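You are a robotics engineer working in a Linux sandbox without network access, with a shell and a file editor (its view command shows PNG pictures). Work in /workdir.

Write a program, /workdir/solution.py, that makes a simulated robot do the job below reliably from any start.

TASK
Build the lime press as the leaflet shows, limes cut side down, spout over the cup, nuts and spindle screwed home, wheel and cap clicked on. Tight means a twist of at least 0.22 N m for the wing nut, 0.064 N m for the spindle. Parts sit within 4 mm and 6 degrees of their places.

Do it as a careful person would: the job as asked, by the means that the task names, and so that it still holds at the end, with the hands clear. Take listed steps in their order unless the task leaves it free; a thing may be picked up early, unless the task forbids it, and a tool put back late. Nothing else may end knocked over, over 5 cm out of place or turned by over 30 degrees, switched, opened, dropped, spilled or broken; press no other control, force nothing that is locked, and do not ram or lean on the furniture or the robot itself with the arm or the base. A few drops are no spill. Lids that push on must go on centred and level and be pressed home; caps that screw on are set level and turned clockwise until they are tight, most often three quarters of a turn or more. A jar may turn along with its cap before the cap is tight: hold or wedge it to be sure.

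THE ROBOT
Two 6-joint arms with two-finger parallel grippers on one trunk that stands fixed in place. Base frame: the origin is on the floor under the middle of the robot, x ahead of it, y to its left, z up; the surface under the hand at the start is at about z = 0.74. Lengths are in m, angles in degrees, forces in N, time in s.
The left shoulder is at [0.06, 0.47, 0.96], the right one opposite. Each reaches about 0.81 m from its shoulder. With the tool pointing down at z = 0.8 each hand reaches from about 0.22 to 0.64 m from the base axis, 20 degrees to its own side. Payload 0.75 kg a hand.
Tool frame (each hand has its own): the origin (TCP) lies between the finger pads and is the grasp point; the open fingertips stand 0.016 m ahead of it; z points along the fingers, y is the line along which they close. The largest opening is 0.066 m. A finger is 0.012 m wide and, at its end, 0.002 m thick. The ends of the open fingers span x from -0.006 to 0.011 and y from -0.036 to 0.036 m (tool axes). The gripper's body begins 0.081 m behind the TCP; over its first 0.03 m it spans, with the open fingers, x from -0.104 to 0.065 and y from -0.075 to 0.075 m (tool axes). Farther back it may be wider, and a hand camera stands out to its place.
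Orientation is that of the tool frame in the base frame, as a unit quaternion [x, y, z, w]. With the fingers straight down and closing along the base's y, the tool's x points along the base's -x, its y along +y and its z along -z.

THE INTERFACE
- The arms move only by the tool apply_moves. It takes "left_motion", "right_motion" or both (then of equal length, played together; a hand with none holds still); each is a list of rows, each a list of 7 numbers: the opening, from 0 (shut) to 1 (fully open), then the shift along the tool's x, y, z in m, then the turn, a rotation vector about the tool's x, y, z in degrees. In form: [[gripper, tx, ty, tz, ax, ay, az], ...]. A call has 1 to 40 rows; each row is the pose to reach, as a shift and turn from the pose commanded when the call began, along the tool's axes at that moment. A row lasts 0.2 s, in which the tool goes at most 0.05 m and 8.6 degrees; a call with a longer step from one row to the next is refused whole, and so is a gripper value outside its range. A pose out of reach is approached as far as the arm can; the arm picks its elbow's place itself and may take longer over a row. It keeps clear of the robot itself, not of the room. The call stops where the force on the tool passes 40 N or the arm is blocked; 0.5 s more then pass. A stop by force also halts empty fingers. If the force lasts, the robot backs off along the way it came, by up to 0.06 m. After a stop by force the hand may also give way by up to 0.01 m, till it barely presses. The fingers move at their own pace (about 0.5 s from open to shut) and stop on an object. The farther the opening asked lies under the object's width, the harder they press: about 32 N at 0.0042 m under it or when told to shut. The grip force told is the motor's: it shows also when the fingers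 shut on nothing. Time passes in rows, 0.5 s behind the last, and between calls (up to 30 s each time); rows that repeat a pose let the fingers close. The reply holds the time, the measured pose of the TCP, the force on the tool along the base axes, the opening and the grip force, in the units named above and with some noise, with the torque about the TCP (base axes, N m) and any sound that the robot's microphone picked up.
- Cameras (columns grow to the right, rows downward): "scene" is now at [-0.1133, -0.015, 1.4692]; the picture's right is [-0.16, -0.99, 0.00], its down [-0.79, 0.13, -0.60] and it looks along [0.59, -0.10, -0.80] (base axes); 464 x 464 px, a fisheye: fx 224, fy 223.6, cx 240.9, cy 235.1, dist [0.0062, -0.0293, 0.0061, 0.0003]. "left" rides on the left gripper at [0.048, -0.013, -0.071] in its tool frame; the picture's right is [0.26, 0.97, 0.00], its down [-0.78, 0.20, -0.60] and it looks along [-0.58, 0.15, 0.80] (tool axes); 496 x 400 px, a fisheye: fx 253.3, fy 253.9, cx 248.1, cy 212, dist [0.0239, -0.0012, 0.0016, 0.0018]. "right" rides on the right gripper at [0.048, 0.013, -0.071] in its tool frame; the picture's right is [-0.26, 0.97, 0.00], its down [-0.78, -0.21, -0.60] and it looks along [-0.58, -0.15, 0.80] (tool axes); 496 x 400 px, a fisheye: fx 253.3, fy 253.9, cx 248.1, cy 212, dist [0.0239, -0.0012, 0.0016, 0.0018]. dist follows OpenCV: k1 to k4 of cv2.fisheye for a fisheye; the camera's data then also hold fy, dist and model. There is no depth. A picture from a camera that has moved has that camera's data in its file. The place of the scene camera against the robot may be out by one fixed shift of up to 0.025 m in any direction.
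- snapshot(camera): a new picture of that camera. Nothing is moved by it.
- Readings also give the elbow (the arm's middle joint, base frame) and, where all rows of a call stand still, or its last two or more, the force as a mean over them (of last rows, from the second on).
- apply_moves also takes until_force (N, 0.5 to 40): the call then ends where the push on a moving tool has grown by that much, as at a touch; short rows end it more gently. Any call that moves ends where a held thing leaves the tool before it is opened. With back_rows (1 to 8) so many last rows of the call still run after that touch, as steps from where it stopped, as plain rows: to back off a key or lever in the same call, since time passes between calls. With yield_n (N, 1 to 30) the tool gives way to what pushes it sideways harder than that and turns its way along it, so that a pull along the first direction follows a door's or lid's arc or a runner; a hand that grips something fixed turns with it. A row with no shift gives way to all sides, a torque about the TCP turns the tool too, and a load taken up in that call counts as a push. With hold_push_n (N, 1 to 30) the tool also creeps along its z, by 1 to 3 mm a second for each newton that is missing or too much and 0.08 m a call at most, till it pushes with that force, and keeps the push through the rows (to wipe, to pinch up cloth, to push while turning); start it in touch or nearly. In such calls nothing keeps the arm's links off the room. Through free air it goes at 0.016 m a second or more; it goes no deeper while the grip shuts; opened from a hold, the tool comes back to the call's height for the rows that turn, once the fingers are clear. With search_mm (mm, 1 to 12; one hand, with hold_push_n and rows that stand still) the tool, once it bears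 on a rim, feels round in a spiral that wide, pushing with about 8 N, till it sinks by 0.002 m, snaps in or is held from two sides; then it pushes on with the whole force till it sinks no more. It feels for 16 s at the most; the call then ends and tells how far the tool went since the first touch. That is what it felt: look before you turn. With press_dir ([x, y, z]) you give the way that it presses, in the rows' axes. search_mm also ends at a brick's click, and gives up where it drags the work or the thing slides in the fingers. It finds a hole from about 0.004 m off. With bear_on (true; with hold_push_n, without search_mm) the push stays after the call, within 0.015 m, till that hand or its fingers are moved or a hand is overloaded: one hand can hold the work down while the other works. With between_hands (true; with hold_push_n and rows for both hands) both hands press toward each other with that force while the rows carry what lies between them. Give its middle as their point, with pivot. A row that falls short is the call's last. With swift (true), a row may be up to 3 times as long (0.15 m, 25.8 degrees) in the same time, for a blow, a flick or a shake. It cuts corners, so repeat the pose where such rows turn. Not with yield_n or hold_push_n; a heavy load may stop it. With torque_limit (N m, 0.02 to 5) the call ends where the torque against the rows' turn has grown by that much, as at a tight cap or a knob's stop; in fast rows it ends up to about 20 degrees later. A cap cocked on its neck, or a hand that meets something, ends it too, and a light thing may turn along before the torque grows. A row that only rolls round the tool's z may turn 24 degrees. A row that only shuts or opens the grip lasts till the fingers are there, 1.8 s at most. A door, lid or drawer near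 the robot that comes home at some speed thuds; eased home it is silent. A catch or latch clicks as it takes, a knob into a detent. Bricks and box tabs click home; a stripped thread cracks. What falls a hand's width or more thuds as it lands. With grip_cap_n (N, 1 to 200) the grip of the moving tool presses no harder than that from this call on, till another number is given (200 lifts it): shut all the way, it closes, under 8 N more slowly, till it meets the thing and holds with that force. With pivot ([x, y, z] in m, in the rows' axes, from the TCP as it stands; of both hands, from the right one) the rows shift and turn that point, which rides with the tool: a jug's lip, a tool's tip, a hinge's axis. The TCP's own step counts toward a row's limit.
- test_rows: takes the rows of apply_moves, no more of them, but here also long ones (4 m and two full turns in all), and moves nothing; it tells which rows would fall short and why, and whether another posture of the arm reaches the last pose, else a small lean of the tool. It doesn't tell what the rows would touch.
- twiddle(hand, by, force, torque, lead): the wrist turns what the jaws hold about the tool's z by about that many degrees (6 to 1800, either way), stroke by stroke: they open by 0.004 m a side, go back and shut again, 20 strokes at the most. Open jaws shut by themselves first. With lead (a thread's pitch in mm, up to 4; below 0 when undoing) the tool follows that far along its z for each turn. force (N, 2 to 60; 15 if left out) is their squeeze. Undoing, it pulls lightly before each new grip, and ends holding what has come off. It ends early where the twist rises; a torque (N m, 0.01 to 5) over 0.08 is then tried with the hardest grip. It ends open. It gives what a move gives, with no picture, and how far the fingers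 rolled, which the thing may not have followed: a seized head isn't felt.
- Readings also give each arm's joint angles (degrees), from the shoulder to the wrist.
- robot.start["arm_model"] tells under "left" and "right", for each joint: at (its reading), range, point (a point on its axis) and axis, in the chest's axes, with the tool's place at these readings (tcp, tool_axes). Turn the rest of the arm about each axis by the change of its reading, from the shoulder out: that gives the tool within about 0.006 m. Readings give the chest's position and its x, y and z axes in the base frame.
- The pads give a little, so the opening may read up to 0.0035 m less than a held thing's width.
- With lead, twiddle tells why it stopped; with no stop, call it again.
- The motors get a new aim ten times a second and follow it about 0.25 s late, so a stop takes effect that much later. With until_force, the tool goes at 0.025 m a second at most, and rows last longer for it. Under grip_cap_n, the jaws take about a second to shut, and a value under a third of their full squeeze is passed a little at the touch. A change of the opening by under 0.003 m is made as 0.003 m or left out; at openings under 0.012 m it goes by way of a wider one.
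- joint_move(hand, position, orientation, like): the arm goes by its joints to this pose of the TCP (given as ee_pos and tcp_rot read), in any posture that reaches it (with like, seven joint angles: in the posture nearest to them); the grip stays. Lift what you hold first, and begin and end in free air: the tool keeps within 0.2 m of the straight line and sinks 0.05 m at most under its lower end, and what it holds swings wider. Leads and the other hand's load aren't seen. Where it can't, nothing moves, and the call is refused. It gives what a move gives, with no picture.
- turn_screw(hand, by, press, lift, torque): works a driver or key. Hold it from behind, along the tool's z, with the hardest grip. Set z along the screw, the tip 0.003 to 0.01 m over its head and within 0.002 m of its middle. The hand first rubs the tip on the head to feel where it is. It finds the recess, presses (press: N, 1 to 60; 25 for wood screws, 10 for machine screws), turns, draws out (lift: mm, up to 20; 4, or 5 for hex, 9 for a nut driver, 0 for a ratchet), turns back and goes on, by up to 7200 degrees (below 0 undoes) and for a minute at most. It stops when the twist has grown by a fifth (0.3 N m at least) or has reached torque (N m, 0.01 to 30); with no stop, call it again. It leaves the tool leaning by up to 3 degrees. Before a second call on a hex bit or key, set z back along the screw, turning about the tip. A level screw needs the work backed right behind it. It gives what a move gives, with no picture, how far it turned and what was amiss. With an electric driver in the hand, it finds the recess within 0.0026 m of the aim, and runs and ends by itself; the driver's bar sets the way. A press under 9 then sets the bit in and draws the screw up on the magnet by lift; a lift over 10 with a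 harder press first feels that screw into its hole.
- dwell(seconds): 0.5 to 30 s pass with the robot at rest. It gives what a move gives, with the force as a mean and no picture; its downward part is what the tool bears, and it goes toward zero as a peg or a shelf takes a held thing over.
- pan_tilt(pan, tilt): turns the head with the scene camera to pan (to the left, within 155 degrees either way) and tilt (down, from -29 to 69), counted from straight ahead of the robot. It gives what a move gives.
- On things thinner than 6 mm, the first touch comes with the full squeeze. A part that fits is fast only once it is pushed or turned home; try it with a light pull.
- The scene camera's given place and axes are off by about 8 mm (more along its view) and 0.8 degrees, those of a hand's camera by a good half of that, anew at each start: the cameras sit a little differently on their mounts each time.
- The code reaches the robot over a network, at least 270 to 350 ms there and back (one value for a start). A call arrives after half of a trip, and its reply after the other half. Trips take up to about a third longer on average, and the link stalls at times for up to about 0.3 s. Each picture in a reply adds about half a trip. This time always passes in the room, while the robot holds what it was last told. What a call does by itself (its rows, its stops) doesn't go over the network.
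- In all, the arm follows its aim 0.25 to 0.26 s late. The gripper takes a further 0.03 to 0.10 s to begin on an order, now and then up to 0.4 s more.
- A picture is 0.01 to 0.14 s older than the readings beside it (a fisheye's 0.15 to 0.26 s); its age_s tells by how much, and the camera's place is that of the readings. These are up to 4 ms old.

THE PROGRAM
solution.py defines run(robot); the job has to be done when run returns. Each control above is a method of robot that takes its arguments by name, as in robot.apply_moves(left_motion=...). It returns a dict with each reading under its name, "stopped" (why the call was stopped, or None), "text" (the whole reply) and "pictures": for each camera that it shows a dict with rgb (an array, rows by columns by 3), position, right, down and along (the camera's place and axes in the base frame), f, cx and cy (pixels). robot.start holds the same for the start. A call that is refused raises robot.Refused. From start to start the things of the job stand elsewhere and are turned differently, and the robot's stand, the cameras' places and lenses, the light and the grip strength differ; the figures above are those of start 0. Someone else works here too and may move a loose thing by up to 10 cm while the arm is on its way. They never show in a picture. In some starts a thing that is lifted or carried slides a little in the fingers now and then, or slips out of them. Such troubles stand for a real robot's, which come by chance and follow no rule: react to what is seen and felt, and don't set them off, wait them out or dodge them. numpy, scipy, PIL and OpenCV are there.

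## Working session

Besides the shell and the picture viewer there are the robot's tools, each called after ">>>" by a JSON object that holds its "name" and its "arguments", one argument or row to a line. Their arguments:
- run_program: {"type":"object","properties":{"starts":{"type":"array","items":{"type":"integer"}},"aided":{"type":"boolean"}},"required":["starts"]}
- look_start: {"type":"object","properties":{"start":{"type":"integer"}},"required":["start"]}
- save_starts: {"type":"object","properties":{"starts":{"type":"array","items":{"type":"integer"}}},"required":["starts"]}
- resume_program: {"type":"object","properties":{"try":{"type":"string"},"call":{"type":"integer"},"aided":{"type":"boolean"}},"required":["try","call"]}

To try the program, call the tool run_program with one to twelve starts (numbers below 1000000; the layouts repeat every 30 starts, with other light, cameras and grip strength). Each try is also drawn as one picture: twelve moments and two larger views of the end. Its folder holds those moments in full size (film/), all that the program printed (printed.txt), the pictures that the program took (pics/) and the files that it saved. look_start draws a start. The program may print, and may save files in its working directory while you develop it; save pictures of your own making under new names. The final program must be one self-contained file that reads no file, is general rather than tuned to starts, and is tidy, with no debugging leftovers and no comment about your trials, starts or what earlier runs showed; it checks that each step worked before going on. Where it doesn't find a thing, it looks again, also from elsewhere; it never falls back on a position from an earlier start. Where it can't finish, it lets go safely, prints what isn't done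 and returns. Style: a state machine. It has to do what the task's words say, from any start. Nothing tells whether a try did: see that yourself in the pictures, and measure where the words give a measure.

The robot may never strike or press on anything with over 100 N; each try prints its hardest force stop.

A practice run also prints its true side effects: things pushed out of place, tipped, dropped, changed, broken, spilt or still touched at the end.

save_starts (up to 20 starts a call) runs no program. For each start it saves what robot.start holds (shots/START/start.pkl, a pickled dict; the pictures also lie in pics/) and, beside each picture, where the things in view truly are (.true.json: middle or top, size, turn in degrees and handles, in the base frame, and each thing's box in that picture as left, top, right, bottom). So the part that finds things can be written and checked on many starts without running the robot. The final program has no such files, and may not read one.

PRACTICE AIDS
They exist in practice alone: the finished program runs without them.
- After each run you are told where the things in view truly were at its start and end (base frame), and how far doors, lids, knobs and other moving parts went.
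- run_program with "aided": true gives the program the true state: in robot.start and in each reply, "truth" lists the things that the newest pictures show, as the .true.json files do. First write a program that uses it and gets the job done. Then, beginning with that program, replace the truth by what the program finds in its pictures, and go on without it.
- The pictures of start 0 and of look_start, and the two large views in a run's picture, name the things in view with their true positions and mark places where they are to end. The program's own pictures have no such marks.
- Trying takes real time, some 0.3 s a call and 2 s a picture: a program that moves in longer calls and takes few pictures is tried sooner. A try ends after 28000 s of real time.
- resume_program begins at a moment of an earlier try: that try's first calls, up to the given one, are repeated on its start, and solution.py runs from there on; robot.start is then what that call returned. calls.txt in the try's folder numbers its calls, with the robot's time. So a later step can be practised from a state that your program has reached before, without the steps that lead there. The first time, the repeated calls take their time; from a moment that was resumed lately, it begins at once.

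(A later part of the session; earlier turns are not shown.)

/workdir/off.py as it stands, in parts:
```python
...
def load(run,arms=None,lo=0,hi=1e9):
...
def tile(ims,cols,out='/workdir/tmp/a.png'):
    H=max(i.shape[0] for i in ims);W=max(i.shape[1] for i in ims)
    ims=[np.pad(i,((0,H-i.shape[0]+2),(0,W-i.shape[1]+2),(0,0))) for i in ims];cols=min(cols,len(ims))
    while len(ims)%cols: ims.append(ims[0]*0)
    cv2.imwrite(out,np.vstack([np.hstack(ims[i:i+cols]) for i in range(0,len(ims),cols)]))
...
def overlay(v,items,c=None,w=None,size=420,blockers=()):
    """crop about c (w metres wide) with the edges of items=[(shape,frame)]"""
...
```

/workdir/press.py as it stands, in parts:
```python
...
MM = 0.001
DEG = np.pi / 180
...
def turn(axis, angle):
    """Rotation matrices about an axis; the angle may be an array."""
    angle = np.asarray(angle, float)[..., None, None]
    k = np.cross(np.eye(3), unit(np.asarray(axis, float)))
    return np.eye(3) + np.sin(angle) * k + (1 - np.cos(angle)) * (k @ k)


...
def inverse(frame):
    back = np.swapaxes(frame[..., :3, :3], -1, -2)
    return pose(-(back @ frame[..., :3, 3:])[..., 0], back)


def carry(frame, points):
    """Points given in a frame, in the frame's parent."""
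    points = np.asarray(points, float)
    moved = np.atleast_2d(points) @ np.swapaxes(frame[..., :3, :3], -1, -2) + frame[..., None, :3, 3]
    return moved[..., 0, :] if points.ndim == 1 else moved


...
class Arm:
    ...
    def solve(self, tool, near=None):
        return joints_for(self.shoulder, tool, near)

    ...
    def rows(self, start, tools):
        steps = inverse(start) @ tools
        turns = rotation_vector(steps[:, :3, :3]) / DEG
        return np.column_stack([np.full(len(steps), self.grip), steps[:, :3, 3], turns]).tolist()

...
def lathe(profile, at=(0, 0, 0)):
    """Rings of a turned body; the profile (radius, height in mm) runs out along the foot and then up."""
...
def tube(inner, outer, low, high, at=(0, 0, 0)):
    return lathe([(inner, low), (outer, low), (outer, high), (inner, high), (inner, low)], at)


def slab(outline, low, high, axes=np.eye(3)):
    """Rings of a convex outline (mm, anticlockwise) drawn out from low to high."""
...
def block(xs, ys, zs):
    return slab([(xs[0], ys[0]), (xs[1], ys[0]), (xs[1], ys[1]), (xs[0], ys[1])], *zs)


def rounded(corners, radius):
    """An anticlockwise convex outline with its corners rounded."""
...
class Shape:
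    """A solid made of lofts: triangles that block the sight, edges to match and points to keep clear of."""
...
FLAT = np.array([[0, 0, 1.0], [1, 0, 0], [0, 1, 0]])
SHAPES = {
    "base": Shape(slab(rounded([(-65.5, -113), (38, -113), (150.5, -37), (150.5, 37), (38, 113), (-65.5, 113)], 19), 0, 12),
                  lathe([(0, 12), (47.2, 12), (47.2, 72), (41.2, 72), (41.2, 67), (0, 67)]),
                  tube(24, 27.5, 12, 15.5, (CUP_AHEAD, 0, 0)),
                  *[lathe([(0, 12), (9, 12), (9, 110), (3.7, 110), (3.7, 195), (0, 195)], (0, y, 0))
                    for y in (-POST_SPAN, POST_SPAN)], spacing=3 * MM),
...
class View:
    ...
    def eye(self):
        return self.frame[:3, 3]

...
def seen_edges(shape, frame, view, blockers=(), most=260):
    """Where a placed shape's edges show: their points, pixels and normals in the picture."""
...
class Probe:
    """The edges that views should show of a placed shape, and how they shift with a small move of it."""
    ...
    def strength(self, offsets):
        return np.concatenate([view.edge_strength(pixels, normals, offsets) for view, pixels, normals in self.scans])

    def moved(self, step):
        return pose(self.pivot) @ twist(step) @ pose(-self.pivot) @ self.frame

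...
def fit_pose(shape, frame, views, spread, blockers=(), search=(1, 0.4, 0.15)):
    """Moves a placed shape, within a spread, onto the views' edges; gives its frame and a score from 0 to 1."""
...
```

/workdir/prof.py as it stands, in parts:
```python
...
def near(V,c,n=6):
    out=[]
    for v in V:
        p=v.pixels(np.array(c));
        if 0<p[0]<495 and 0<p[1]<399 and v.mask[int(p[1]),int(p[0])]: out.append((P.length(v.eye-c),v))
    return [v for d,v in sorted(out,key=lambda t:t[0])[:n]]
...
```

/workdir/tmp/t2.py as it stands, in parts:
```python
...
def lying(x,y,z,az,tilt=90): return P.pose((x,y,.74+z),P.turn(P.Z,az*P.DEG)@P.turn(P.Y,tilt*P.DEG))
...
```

View /workdir/tmp/a.png

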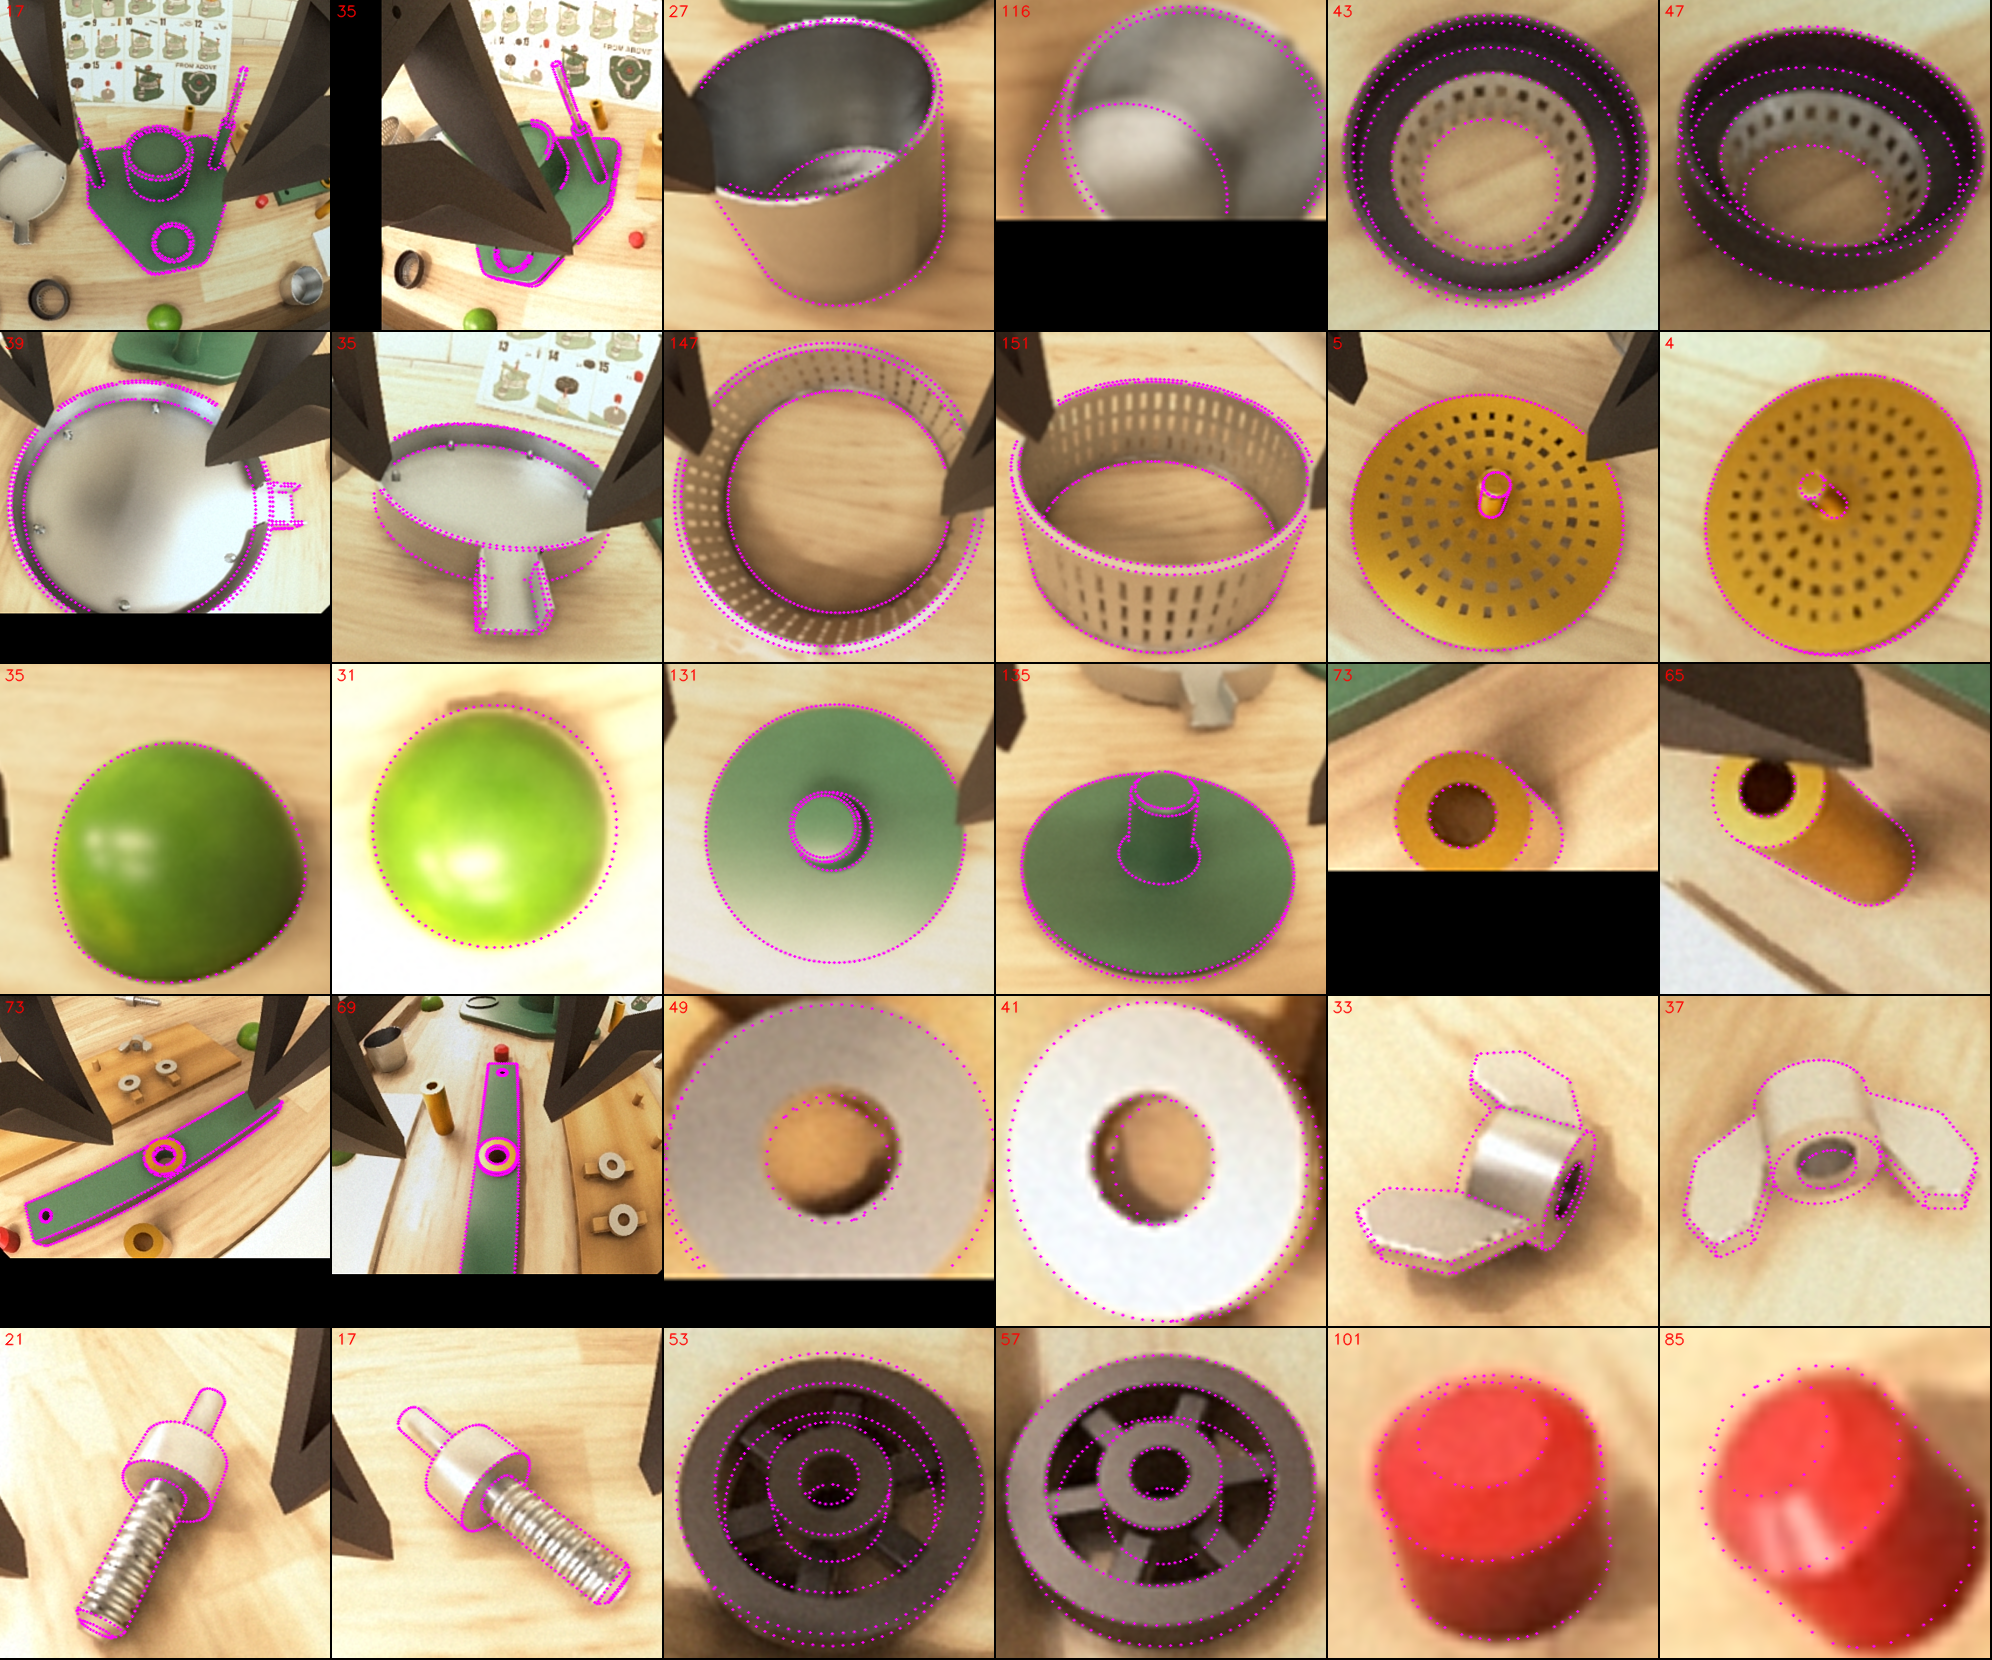

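```bash
cd /workdir && cat > param.py <<'EOF'
from prof import *
from press import lathe,tube,slab,block,rounded,Shape,FLAT,turn,Z,MM,DEG
from scipy.spatial import cKDTree
def pfit(build,p0,sets,spacing=1.0,psig=1.5,rounds=5,own=0.4):
    """sets: list of [frame, views, spread]"""
    names=list(p0);p=np.array([p0[k] for k in names],float);q0=p.copy();n=len(p)
    mk=lambda p:Shape(*build(**dict(zip(names,p))),spacing=spacing*MM)
    for it in range(rounds):
        sh=mk(p);D=[]
        for k in range(n):
            for e in (1e-3,-1e-3):
                s2=mk(p+np.eye(n)[k]*e)
                if len(s2.edge_points)==len(sh.edge_points): D.append((s2.edge_points-sh.edge_points)/e);break
            else: D.append(sh.edge_points*0)
        D=np.array(D);tree=cKDTree(sh.edge_points);rows=[];S=[];N=n+sum(6+2*len(s[1]) for s in sets);col=n;cols=[];prs=[]
        for f,W,spr in sets:
            c0=col;cols.append(c0);col+=6
            for v in W:
                pr=P.Probe(sh,f,[v],(),500);pts=P.seen_edges(sh,f,v,(),500)[0];idx=tree.query(P.carry(P.inverse(f),pts))[1]
                J=np.zeros((len(pts),N));J[:,:n]=np.einsum('knj,nj->nk',D[:,idx]@f[:3,:3].T,pr.slope[:,:3])*psig
                J[:,c0:c0+6]=pr.slope@spr;J[:,col:col+2]=pr.slope[:,:3]@v.frame[:3,:2]*own*MM;col+=2
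                rows.append(J);S.append(pr.strength(np.arange(-4,4.01,.2)))
            prs.append(pr)
        J=np.vstack(rows);S=np.vstack(S);o=np.arange(-4,4.01,.2)
        pk=np.where((S>=np.roll(S,1,1))&(S>np.roll(S,-1,1)),S,0);pk[:,[0,-1]]=0;x=np.zeros(N);made=np.r_[(p-q0)/psig,np.zeros(N-n)]
        for w in ((2.5,2,1.5,1,1) if it<2 else (1.5,1,.8,.7,.7)):
            vt=pk*np.exp(-.5*((o-(J@x)[:,None])/w)**2);Wt=J.T*vt.max(1)**2;H=Wt@J+np.eye(N);x=np.linalg.solve(H,Wt@o[vt.argmax(1)]-made)
        p+=x[:n]*psig
        for s,c0,pr in zip(sets,cols,prs): s[0]=pr.moved(s[2]@x[c0:c0+6])
    sd=np.sqrt(np.diag(np.linalg.inv(H)))[:n]*psig
    print(f'{vt.max(1).mean():.2f}',' '.join(f'{k}={a:.1f}({b:.1f})' for k,a,b in zip(names,p,sd)),[np.round((s[0][2,3]-.74)*1e3,1) for s in sets])
    return mk(p)
EOF
cat > tmp/t3.py <<'EOF'
from param import *
sys.path.insert(0,'tmp');from t2 import A,B,C,up,lying
R=pickle.load(open('tmp/R.pkl','rb'));F=P.freedom
def sets(name,extra=[],n=4,fr=F(3,.5,.3,3)):
    V=[c[1] for c in C if c[0]==name][0];out=[]
    for W,f in [(V,R[name])]+extra:
        W=near(W,P.carry(f,P.SHAPES[name].middle),n);f,s=P.fit_pose(P.SHAPES[name],f,W,np.maximum(fr,F(5,0,0,0)));out.append([f,W,fr])
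    return out
ims=[]
def go(name,build,p0,S,**kw):
    print(name,end=' ');sh=pfit(build,p0,S,**kw)
    for f,W,_ in S[:2]: ims.extend(overlay(v,[(sh,f)],P.carry(f,sh.middle),sh.radius*2.2,330) for v in W[:2])
def nut(ri,r0,r1,h,t,**w):
    W=[(w[f'y{k}'],w[f'z{k}']) for k in range(6)];return lathe([(ri,0),(r0,0),(r1,h),(ri,h),(ri,0)]),slab(W,-t,t,FLAT),slab(W,-t,t,turn(Z,np.pi)@FLAT)
go('nut',nut,dict(ri=4.1,r0=8.5,r1=7.8,h=12,t=1.5,**{f'{a}{k}':v for k,p in enumerate(P.WING) for a,v in zip('yz',p)}),sets('nut',[(A,lying(.511,-.258,.0165,143)),(B,lying(.480,-.404,.0085,180))],3,F(3,1,5,15)),spacing=.7)
go('spindle',lambda r0,c,rt,z1,rc,z2,rp,z3:[lathe([(0,0),(r0,0),(rt,c),(rt,z1),(rc,z1),(rc,z2),(rp,z2),(rp,z3),(0,z3)])],dict(r0=4.5,c=2,rt=6.8,z1=44,rc=14,z2=60,rp=5,z3=88),sets('spindle',[],3,F(3,2,5,5)))
go('wheel',lambda a,b,z0,z1,c,d,h:[tube(a,b,z0,z1),tube(c,d,0,h)],dict(a=20.7,b=27.8,z0=1,z1=14,c=5.3,d=11,h=16),sets('wheel',[(B,up(.372,-.44))],3))
go('cap',lambda r,z1,r2,h:[lathe([(0,0),(r,0),(r,z1),(r2,h),(0,h)])],dict(r=8.9,z1=13,r2=5,h=17.5),sets('cap',[(B,up(.715,-.345))],3))
go('cup',lambda r0,r1,h,t,f:[lathe([(0,0),(r0,0),(r1,h),(r1-t,h),(r0-t,f),(0,f)])],dict(r0=22.8,r1=25.7,h=40,t=1.3,f=1.5),sets('cup',[(A,up(.222,-.074))],4))
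go('strainer',lambda a,b,z1,r,h,ri,z2,c:[lathe([(a,0),(b,0),(20.5,z1),(r,z1),(r,h),(ri,h),(ri,z2),(c,z2),(a,0)])],dict(a=14.5,b=16,z1=11,r=27.6,h=23,ri=25.8,z2=12.7,c=19.8),sets('strainer',[(B,up(.321,.187))],3))
go('pan',lambda z0,r,h,ri,f,L,w,wi,hs:[lathe([(0,0),(40,0),(40,z0),(r,z0),(r,h),(ri,h),(ri,f),(0,f)]),block((75,L),(-w,w),(z0,f)),block((75,L),(-w,-wi),(f,hs)),block((75,L),(wi,w),(f,hs))],dict(z0=7,r=76,h=28,ri=74,f=9.5,L=103,w=13.5,wi=11.5,hs=21),sets('pan',[(B,up(.531,.268,0,181))],4),spacing=2)
go('ring',lambda a,b,h:[tube(a,b,0,h)],dict(a=55.5,b=58.5,h=50),sets('ring',[(A,up(.466,.470))],4),spacing=2)
go('sieve',lambda r,t,k,h:[lathe([(0,0),(r,0),(r,t),(k,t),(k,h),(0,h)])],dict(r=53.7,t=2.5,k=4.5,h=24),sets('sieve',[(B,up(.368,.488))],3))
go('lime',lambda r,h,e:[lathe([(0,0)]+[(r*abs(np.cos(a))**(e/10),h*np.sin(a)**(e/10)) for a in np.linspace(0,np.pi/2,12)])],dict(r=23,h=26,e=10),sets('lime',[(B,up(.281,-.308)),(A,up(.448,-.388))],5))
go('plate',lambda r,t,a,b,z1,c,z2,d,h:[lathe([(0,0),(r,0),(r,t),(a,t+.2),(b,z1),(c,z2),(d,h),(0,h)])],dict(r=53.8,t=6,a=16,b=12.2,z1=12,c=12,z2=37,d=10.5,h=39),sets('plate',[(A,up(.24,.393))],4))
go('sleeve',lambda a,b,h:[tube(a,b,0,h)],dict(a=4.4,b=9,h=50),sets('sleeve',[(B,up(.40,-.493))],5))
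go('washer',lambda a,b,h:[tube(a,b,0,h)],dict(a=4.3,b=10.6,h=3),sets('washer',[(A,up(.449,-.258,.016))],6))
go('crossbar',lambda w,L,t,a,b,h,c,s:[block((-w,w),(-L,L),(0,t)),tube(a,b,t,h),*[tube(c-.01,c,t,t+.01,(0,y,0)) for y in (-s,s)]],dict(w=15,L=110,t=16,a=7.5,b=14,h=20,c=4.6,s=95),sets('crossbar',[(B,up(.457,-.225))],6))
def base(b,w,u,L,n,rr,t,po,pi,ph,pf,ci,co,ch,ca,gr,gh,sr,sh,s):
    return [slab(rounded([(-b,-w),(u,-w),(L,-n),(L,n),(u,w),(-b,w)],rr),0,t),lathe([(0,t),(po,t),(po,ph),(pi,ph),(pi,pf),(0,pf)]),tube(ci,co,t,ch,(ca,0,0)),*[lathe([(0,t),(gr,t),(gr,gh),(sr,gh),(sr,sh),(0,sh)],(0,y,0)) for y in (-s,s)]]
pick=lambda V,l:[v for v in V if (v.n,v.arm.side[0]) in l]
W1=pick(A,((32,'l'),(17,'l'),(35,'r'),(14,'r'),(11,'r'),(21,'l'),(24,'l'),(28,'l'),(39,'l'),(43,'l'),(101,'r'),(37,'r'),(19,'l')));W2=pick(B,((116,'l'),(120,'l'),(27,'r'),(14,'r'),(17,'l'),(19,'l'),(35,'r'),(37,'r')))
go('base',base,dict(b=65.5,w=113,u=38,L=150.5,n=37,rr=19,t=12,po=47.2,pi=41.2,ph=72,pf=67,ci=24,co=27.5,ch=15.5,ca=112.5,gr=9,gh=110,sr=3.7,sh=195,s=95),[[R['base'],W1,F(3,.5,.3,3)],[P.fit_pose(P.SHAPES['base'],up(.551,.06,0,182),W2,F(8,1,.3,3))[0],W2,F(3,.5,.3,3)]],spacing=2)
tile(ims[:12]+ims[24:28]+ims[-4:],5)
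EOF
python3 tmp/t3.py
```

```text
nut 0.36 ri=4.3(0.1) r0=8.4(0.1) r1=8.5(0.1) h=11.2(0.1) t=1.7(0.1) y0=8.0(0.2) z0=1.5(0.2) y1=17.9(0.2) z1=8.2(0.2) y2=19.4(0.1) z2=16.9(0.3) y3=15.7(0.2) z3=23.1(0.2) y4=11.1(0.2) z4=21.0(0.2) y5=8.4(0.2) z5=12.7(0.6) [np.float64(8.7), np.float64(17.2), np.float64(8.9)]
spindle 0.30 r0=3.5(0.5) c=3.8(0.2) rt=7.0(0.1) z1=46.0(0.2) rc=13.9(0.1) z2=61.0(0.3) rp=3.9(0.1) z3=88.2(0.7) [np.float64(9.1)]
wheel 0.37 a=20.9(0.1) b=27.9(0.1) z0=0.4(0.3) z1=13.8(0.3) c=5.4(0.1) d=11.0(0.1) h=15.9(0.3) [np.float64(0.5), np.float64(0.6)]
cap 0.42 r=8.8(0.1) z1=13.5(0.3) r2=5.0(0.2) h=18.1(0.3) [np.float64(-1.0), np.float64(-0.7)]
cup 0.50 r0=22.8(0.1) r1=25.3(0.1) h=39.4(0.2) t=-0.4(0.1) f=2.1(0.3) [np.float64(-1.2), np.float64(-1.7)]
strainer 0.52 a=15.0(0.1) b=16.0(1.5) z1=11.1(0.3) r=27.4(0.1) h=22.8(0.3) ri=27.5(0.1) z2=11.9(0.3) c=20.3(0.1) [np.float64(0.1), np.float64(0.5)]
pan 0.38 z0=6.5(0.4) r=74.0(0.1) h=27.8(0.4) ri=74.0(0.1) f=9.0(0.4) L=102.1(0.2) w=13.8(0.1) wi=11.3(0.1) hs=23.1(0.5) [np.float64(-0.6), np.float64(-0.3)]
ring 0.54 a=55.7(0.1) b=59.3(0.1) h=49.8(0.1) [np.float64(-1.1), np.float64(0.1)]
sieve 0.55 r=53.8(0.1) t=0.3(0.2) k=5.6(0.1) h=22.3(0.4) [np.float64(1.4), np.float64(2.0)]
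lime 0.70 r=22.2(0.1) h=26.6(0.2) e=8.8(0.2) [np.float64(-1.6), np.float64(-1.9), np.float64(-1.4)]
plate 0.58 r=53.5(0.1) t=4.1(0.1) a=15.7(0.1) b=11.6(0.2) z1=12.1(1.4) c=11.2(0.1) z2=36.7(1.1) d=11.2(0.1) h=37.3(0.2) [np.float64(2.0), np.float64(1.3)]
sleeve 0.69 a=4.4(0.0) b=8.9(0.0) h=50.4(0.2) [np.float64(-1.2), np.float64(-0.3)]
washer 0.73 a=4.4(0.0) b=10.6(0.0) h=0.1(0.1) [np.float64(18.6), np.float64(18.6)]
crossbar 0.68 w=15.0(0.0) L=110.3(0.1) t=16.0(1.5) a=7.6(0.0) b=14.1(0.0) h=19.5(0.1) c=4.7(0.0) s=94.4(0.1) [np.float64(-0.7), np.float64(0.4)]
base Traceback (most recent call last):
  File "/workdir/tmp/t3.py", line 33, in <module>
    go('base',base,dict(b=65.5,w=113,u=38,L=150.5,n=37,rr=19,t=12,po=47.2,pi=41.2,ph=72,pf=67,ci=24,co=27.5,ch=15.5,ca=112.5,gr=9,gh=110,sr=3.7,sh=195,s=95),[[R['base'],W1,F(3,.5,.3,3)],[P.fit_pose(P.SHAPES['base'],up(.551,.06,0,182),W2,F(8,1,.3,3))[0],W2,F(3,.5,.3,3)]],spacing=2)
    ~~^^^^^^^^^^^^^^^^^^^^^^^^^^^^^^^^^^^^^^^^^^^^^^^^^^^^^^^^^^^^^^^^^^^^^^^^^^^^^^^^^^^^^^^^^^^^^^^^^^^^^^^^^^^^^^^^^^^^^^^^^^^^^^^^^^^^^^^^^^^^^^^^^^^^^^^^^^^^^^^^^^^^^^^^^^^^^^^^^^^^^^^^^^^^^^^^^^^^^^^^^^^^^^^^^^^^^^^^^^^^^^^^^^^^^^^^^^^^^^^^^^^^^^^^^^^^^^^^^^^^^^^^^^^^^^^^^^^
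  File "/workdir/tmp/t3.py", line 11, in go
    print(name,end=' ');sh=pfit(build,p0,S,**kw)
                           ~~~~^^^^^^^^^^^^^^^^^
  File "/workdir/param.py", line 22, in pfit
    rows.append(J);S.append(pr.strength(np.arange(-4,4.01,.2)))
                            ~~~~~~~~~~~^^^^^^^^^^^^^^^^^^^^^^^
  File "/workdir/press.py", line 729, in strength
    return np.concatenate([view.edge_strength(pixels, normals, offsets) for view, pixels, normals in self.scans])
           ~~~~~~~~~~~~~~^^^^^^^^^^^^^^^^^^^^^^^^^^^^^^^^^^^^^^^^^^^^^^^^^^^^^^^^^^^^^^^^^^^^^^^^^^^^^^^^^^^^^^^^
ValueError: need at least one array to concatenate
```

View /workdir/tmp/a.png

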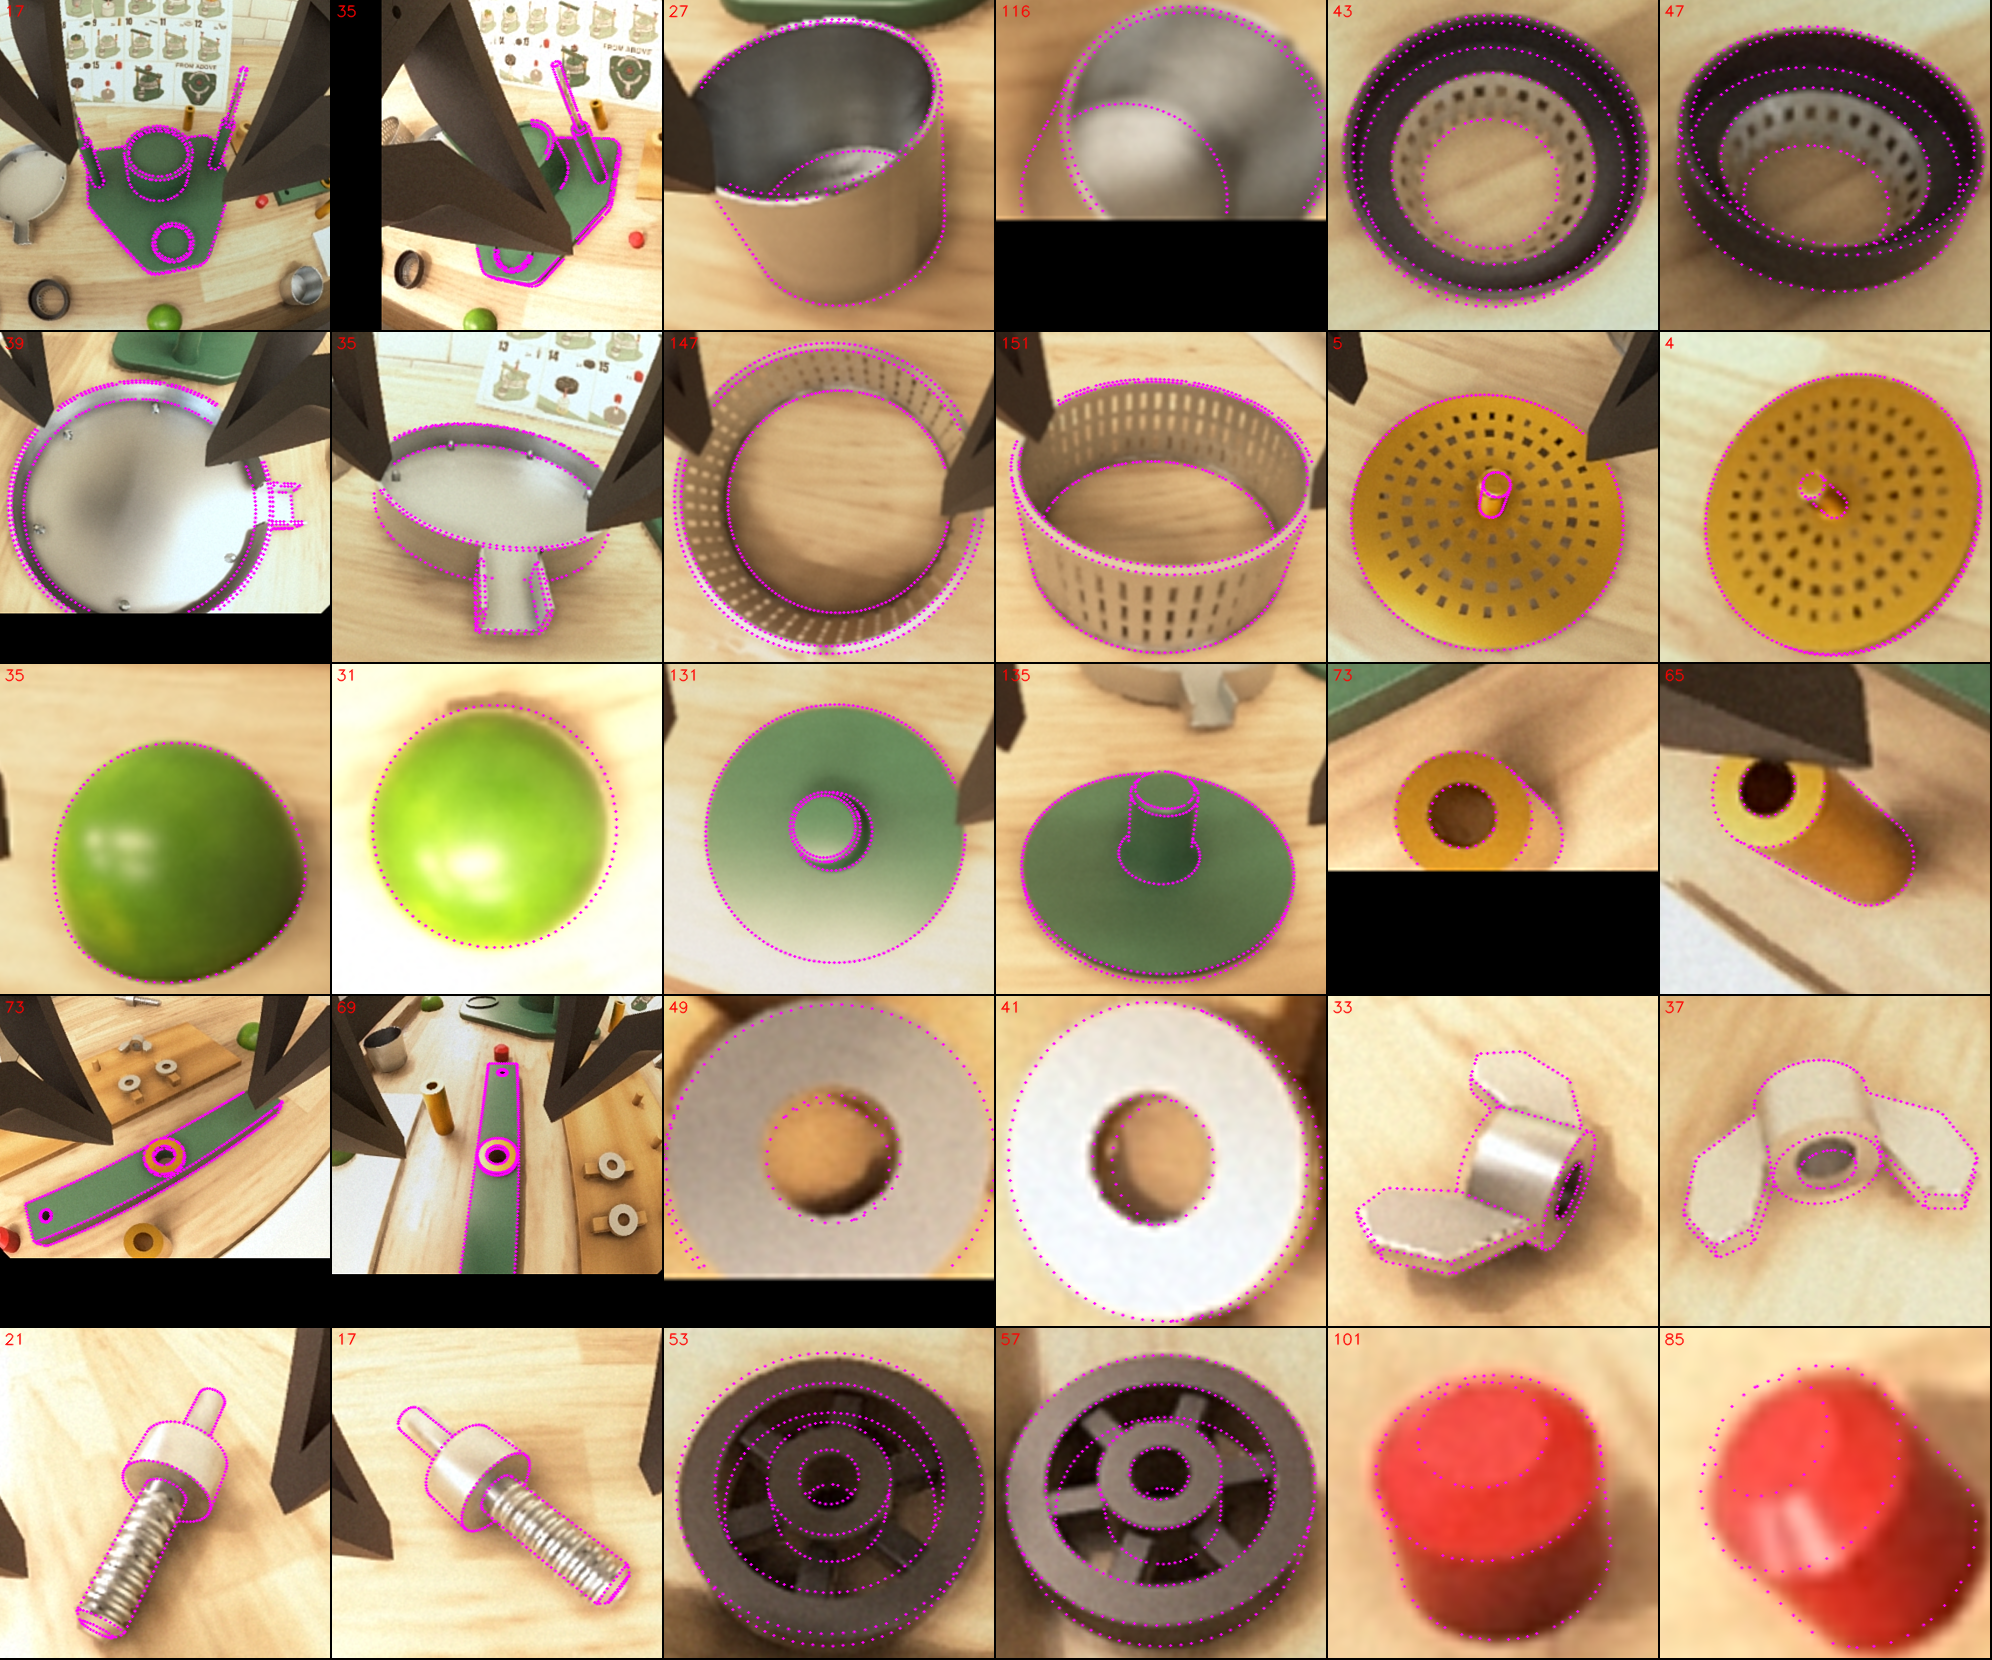

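```bash
cd /workdir && sed -i 's/pr=P.Probe(sh,f,\[v\],(),500);pts/pr=P.Probe(sh,f,[v],(),500)\n                if not pr.scans: col+=2;continue\n                pts/; s/(2.5,2,1.5,1,1) if it<2/(1.5,1.2,1,1) if it<2/' param.py && python3 - <<'EOF'
s=open('/workdir/tmp/t3.py').read()
s='\n'.join(l for l in s.split('\n') if not (l.startswith("go(") and not l.startswith(("go('base'","go('spindle'","go('nut'"))))
s=s.replace('tile(ims[:12]+ims[24:28]+ims[-4:],5)','''ims=ims[:6]
sh=P.SHAPES['base']
ims+=[overlay(v,[(sh,R['base'])],P.carry(R['base'],np.array(c)*MM),w,330) for v,c,w in [(v,c,w) for l,c,w in [((24,'l'),(0,-95,170),.07),((14,'r'),(0,95,170),.07),((32,'l'),(0,0,70),.12),((101,'r'),(112,0,15),.1),((43,'l'),(30,-100,10),.1),((39,'l'),(0,-95,100),.06)] for v in pick(A,[l])[-1:]]]
tile(ims,4)''')
open('/workdir/tmp/t3.py','w').write(s)
EOF
python3 tmp/t3.py
```

```text
nut 0.36 ri=4.3(0.1) r0=8.4(0.1) r1=8.4(0.1) h=11.2(0.1) t=1.7(0.1) y0=8.0(0.2) z0=1.5(0.2) y1=17.8(0.2) z1=8.2(0.2) y2=19.4(0.1) z2=16.8(0.3) y3=15.6(0.2) z3=23.1(0.2) y4=11.1(0.2) z4=21.0(0.2) y5=8.4(0.2) z5=12.7(0.6) [np.float64(8.7), np.float64(17.2), np.float64(8.8)]
spindle 0.30 r0=3.4(0.5) c=3.7(0.2) rt=7.0(0.1) z1=45.9(0.2) rc=13.9(0.1) z2=61.0(0.3) rp=4.0(0.1) z3=88.1(0.7) [np.float64(9.1)]
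base 0.52 b=65.2(0.2) w=112.3(0.1) u=35.4(0.3) L=149.4(0.2) n=39.3(0.2) rr=19.8(0.6) t=8.9(0.1) po=46.9(0.1) pi=41.1(0.1) ph=68.2(0.1) pf=62.7(0.2) ci=25.0(0.1) co=26.7(0.1) ch=10.3(0.2) ca=111.2(0.2) gr=8.6(0.0) gh=108.4(0.2) sr=3.7(0.0) sh=190.5(0.2) s=94.0(0.1) [np.float64(4.0), np.float64(2.9)]
```

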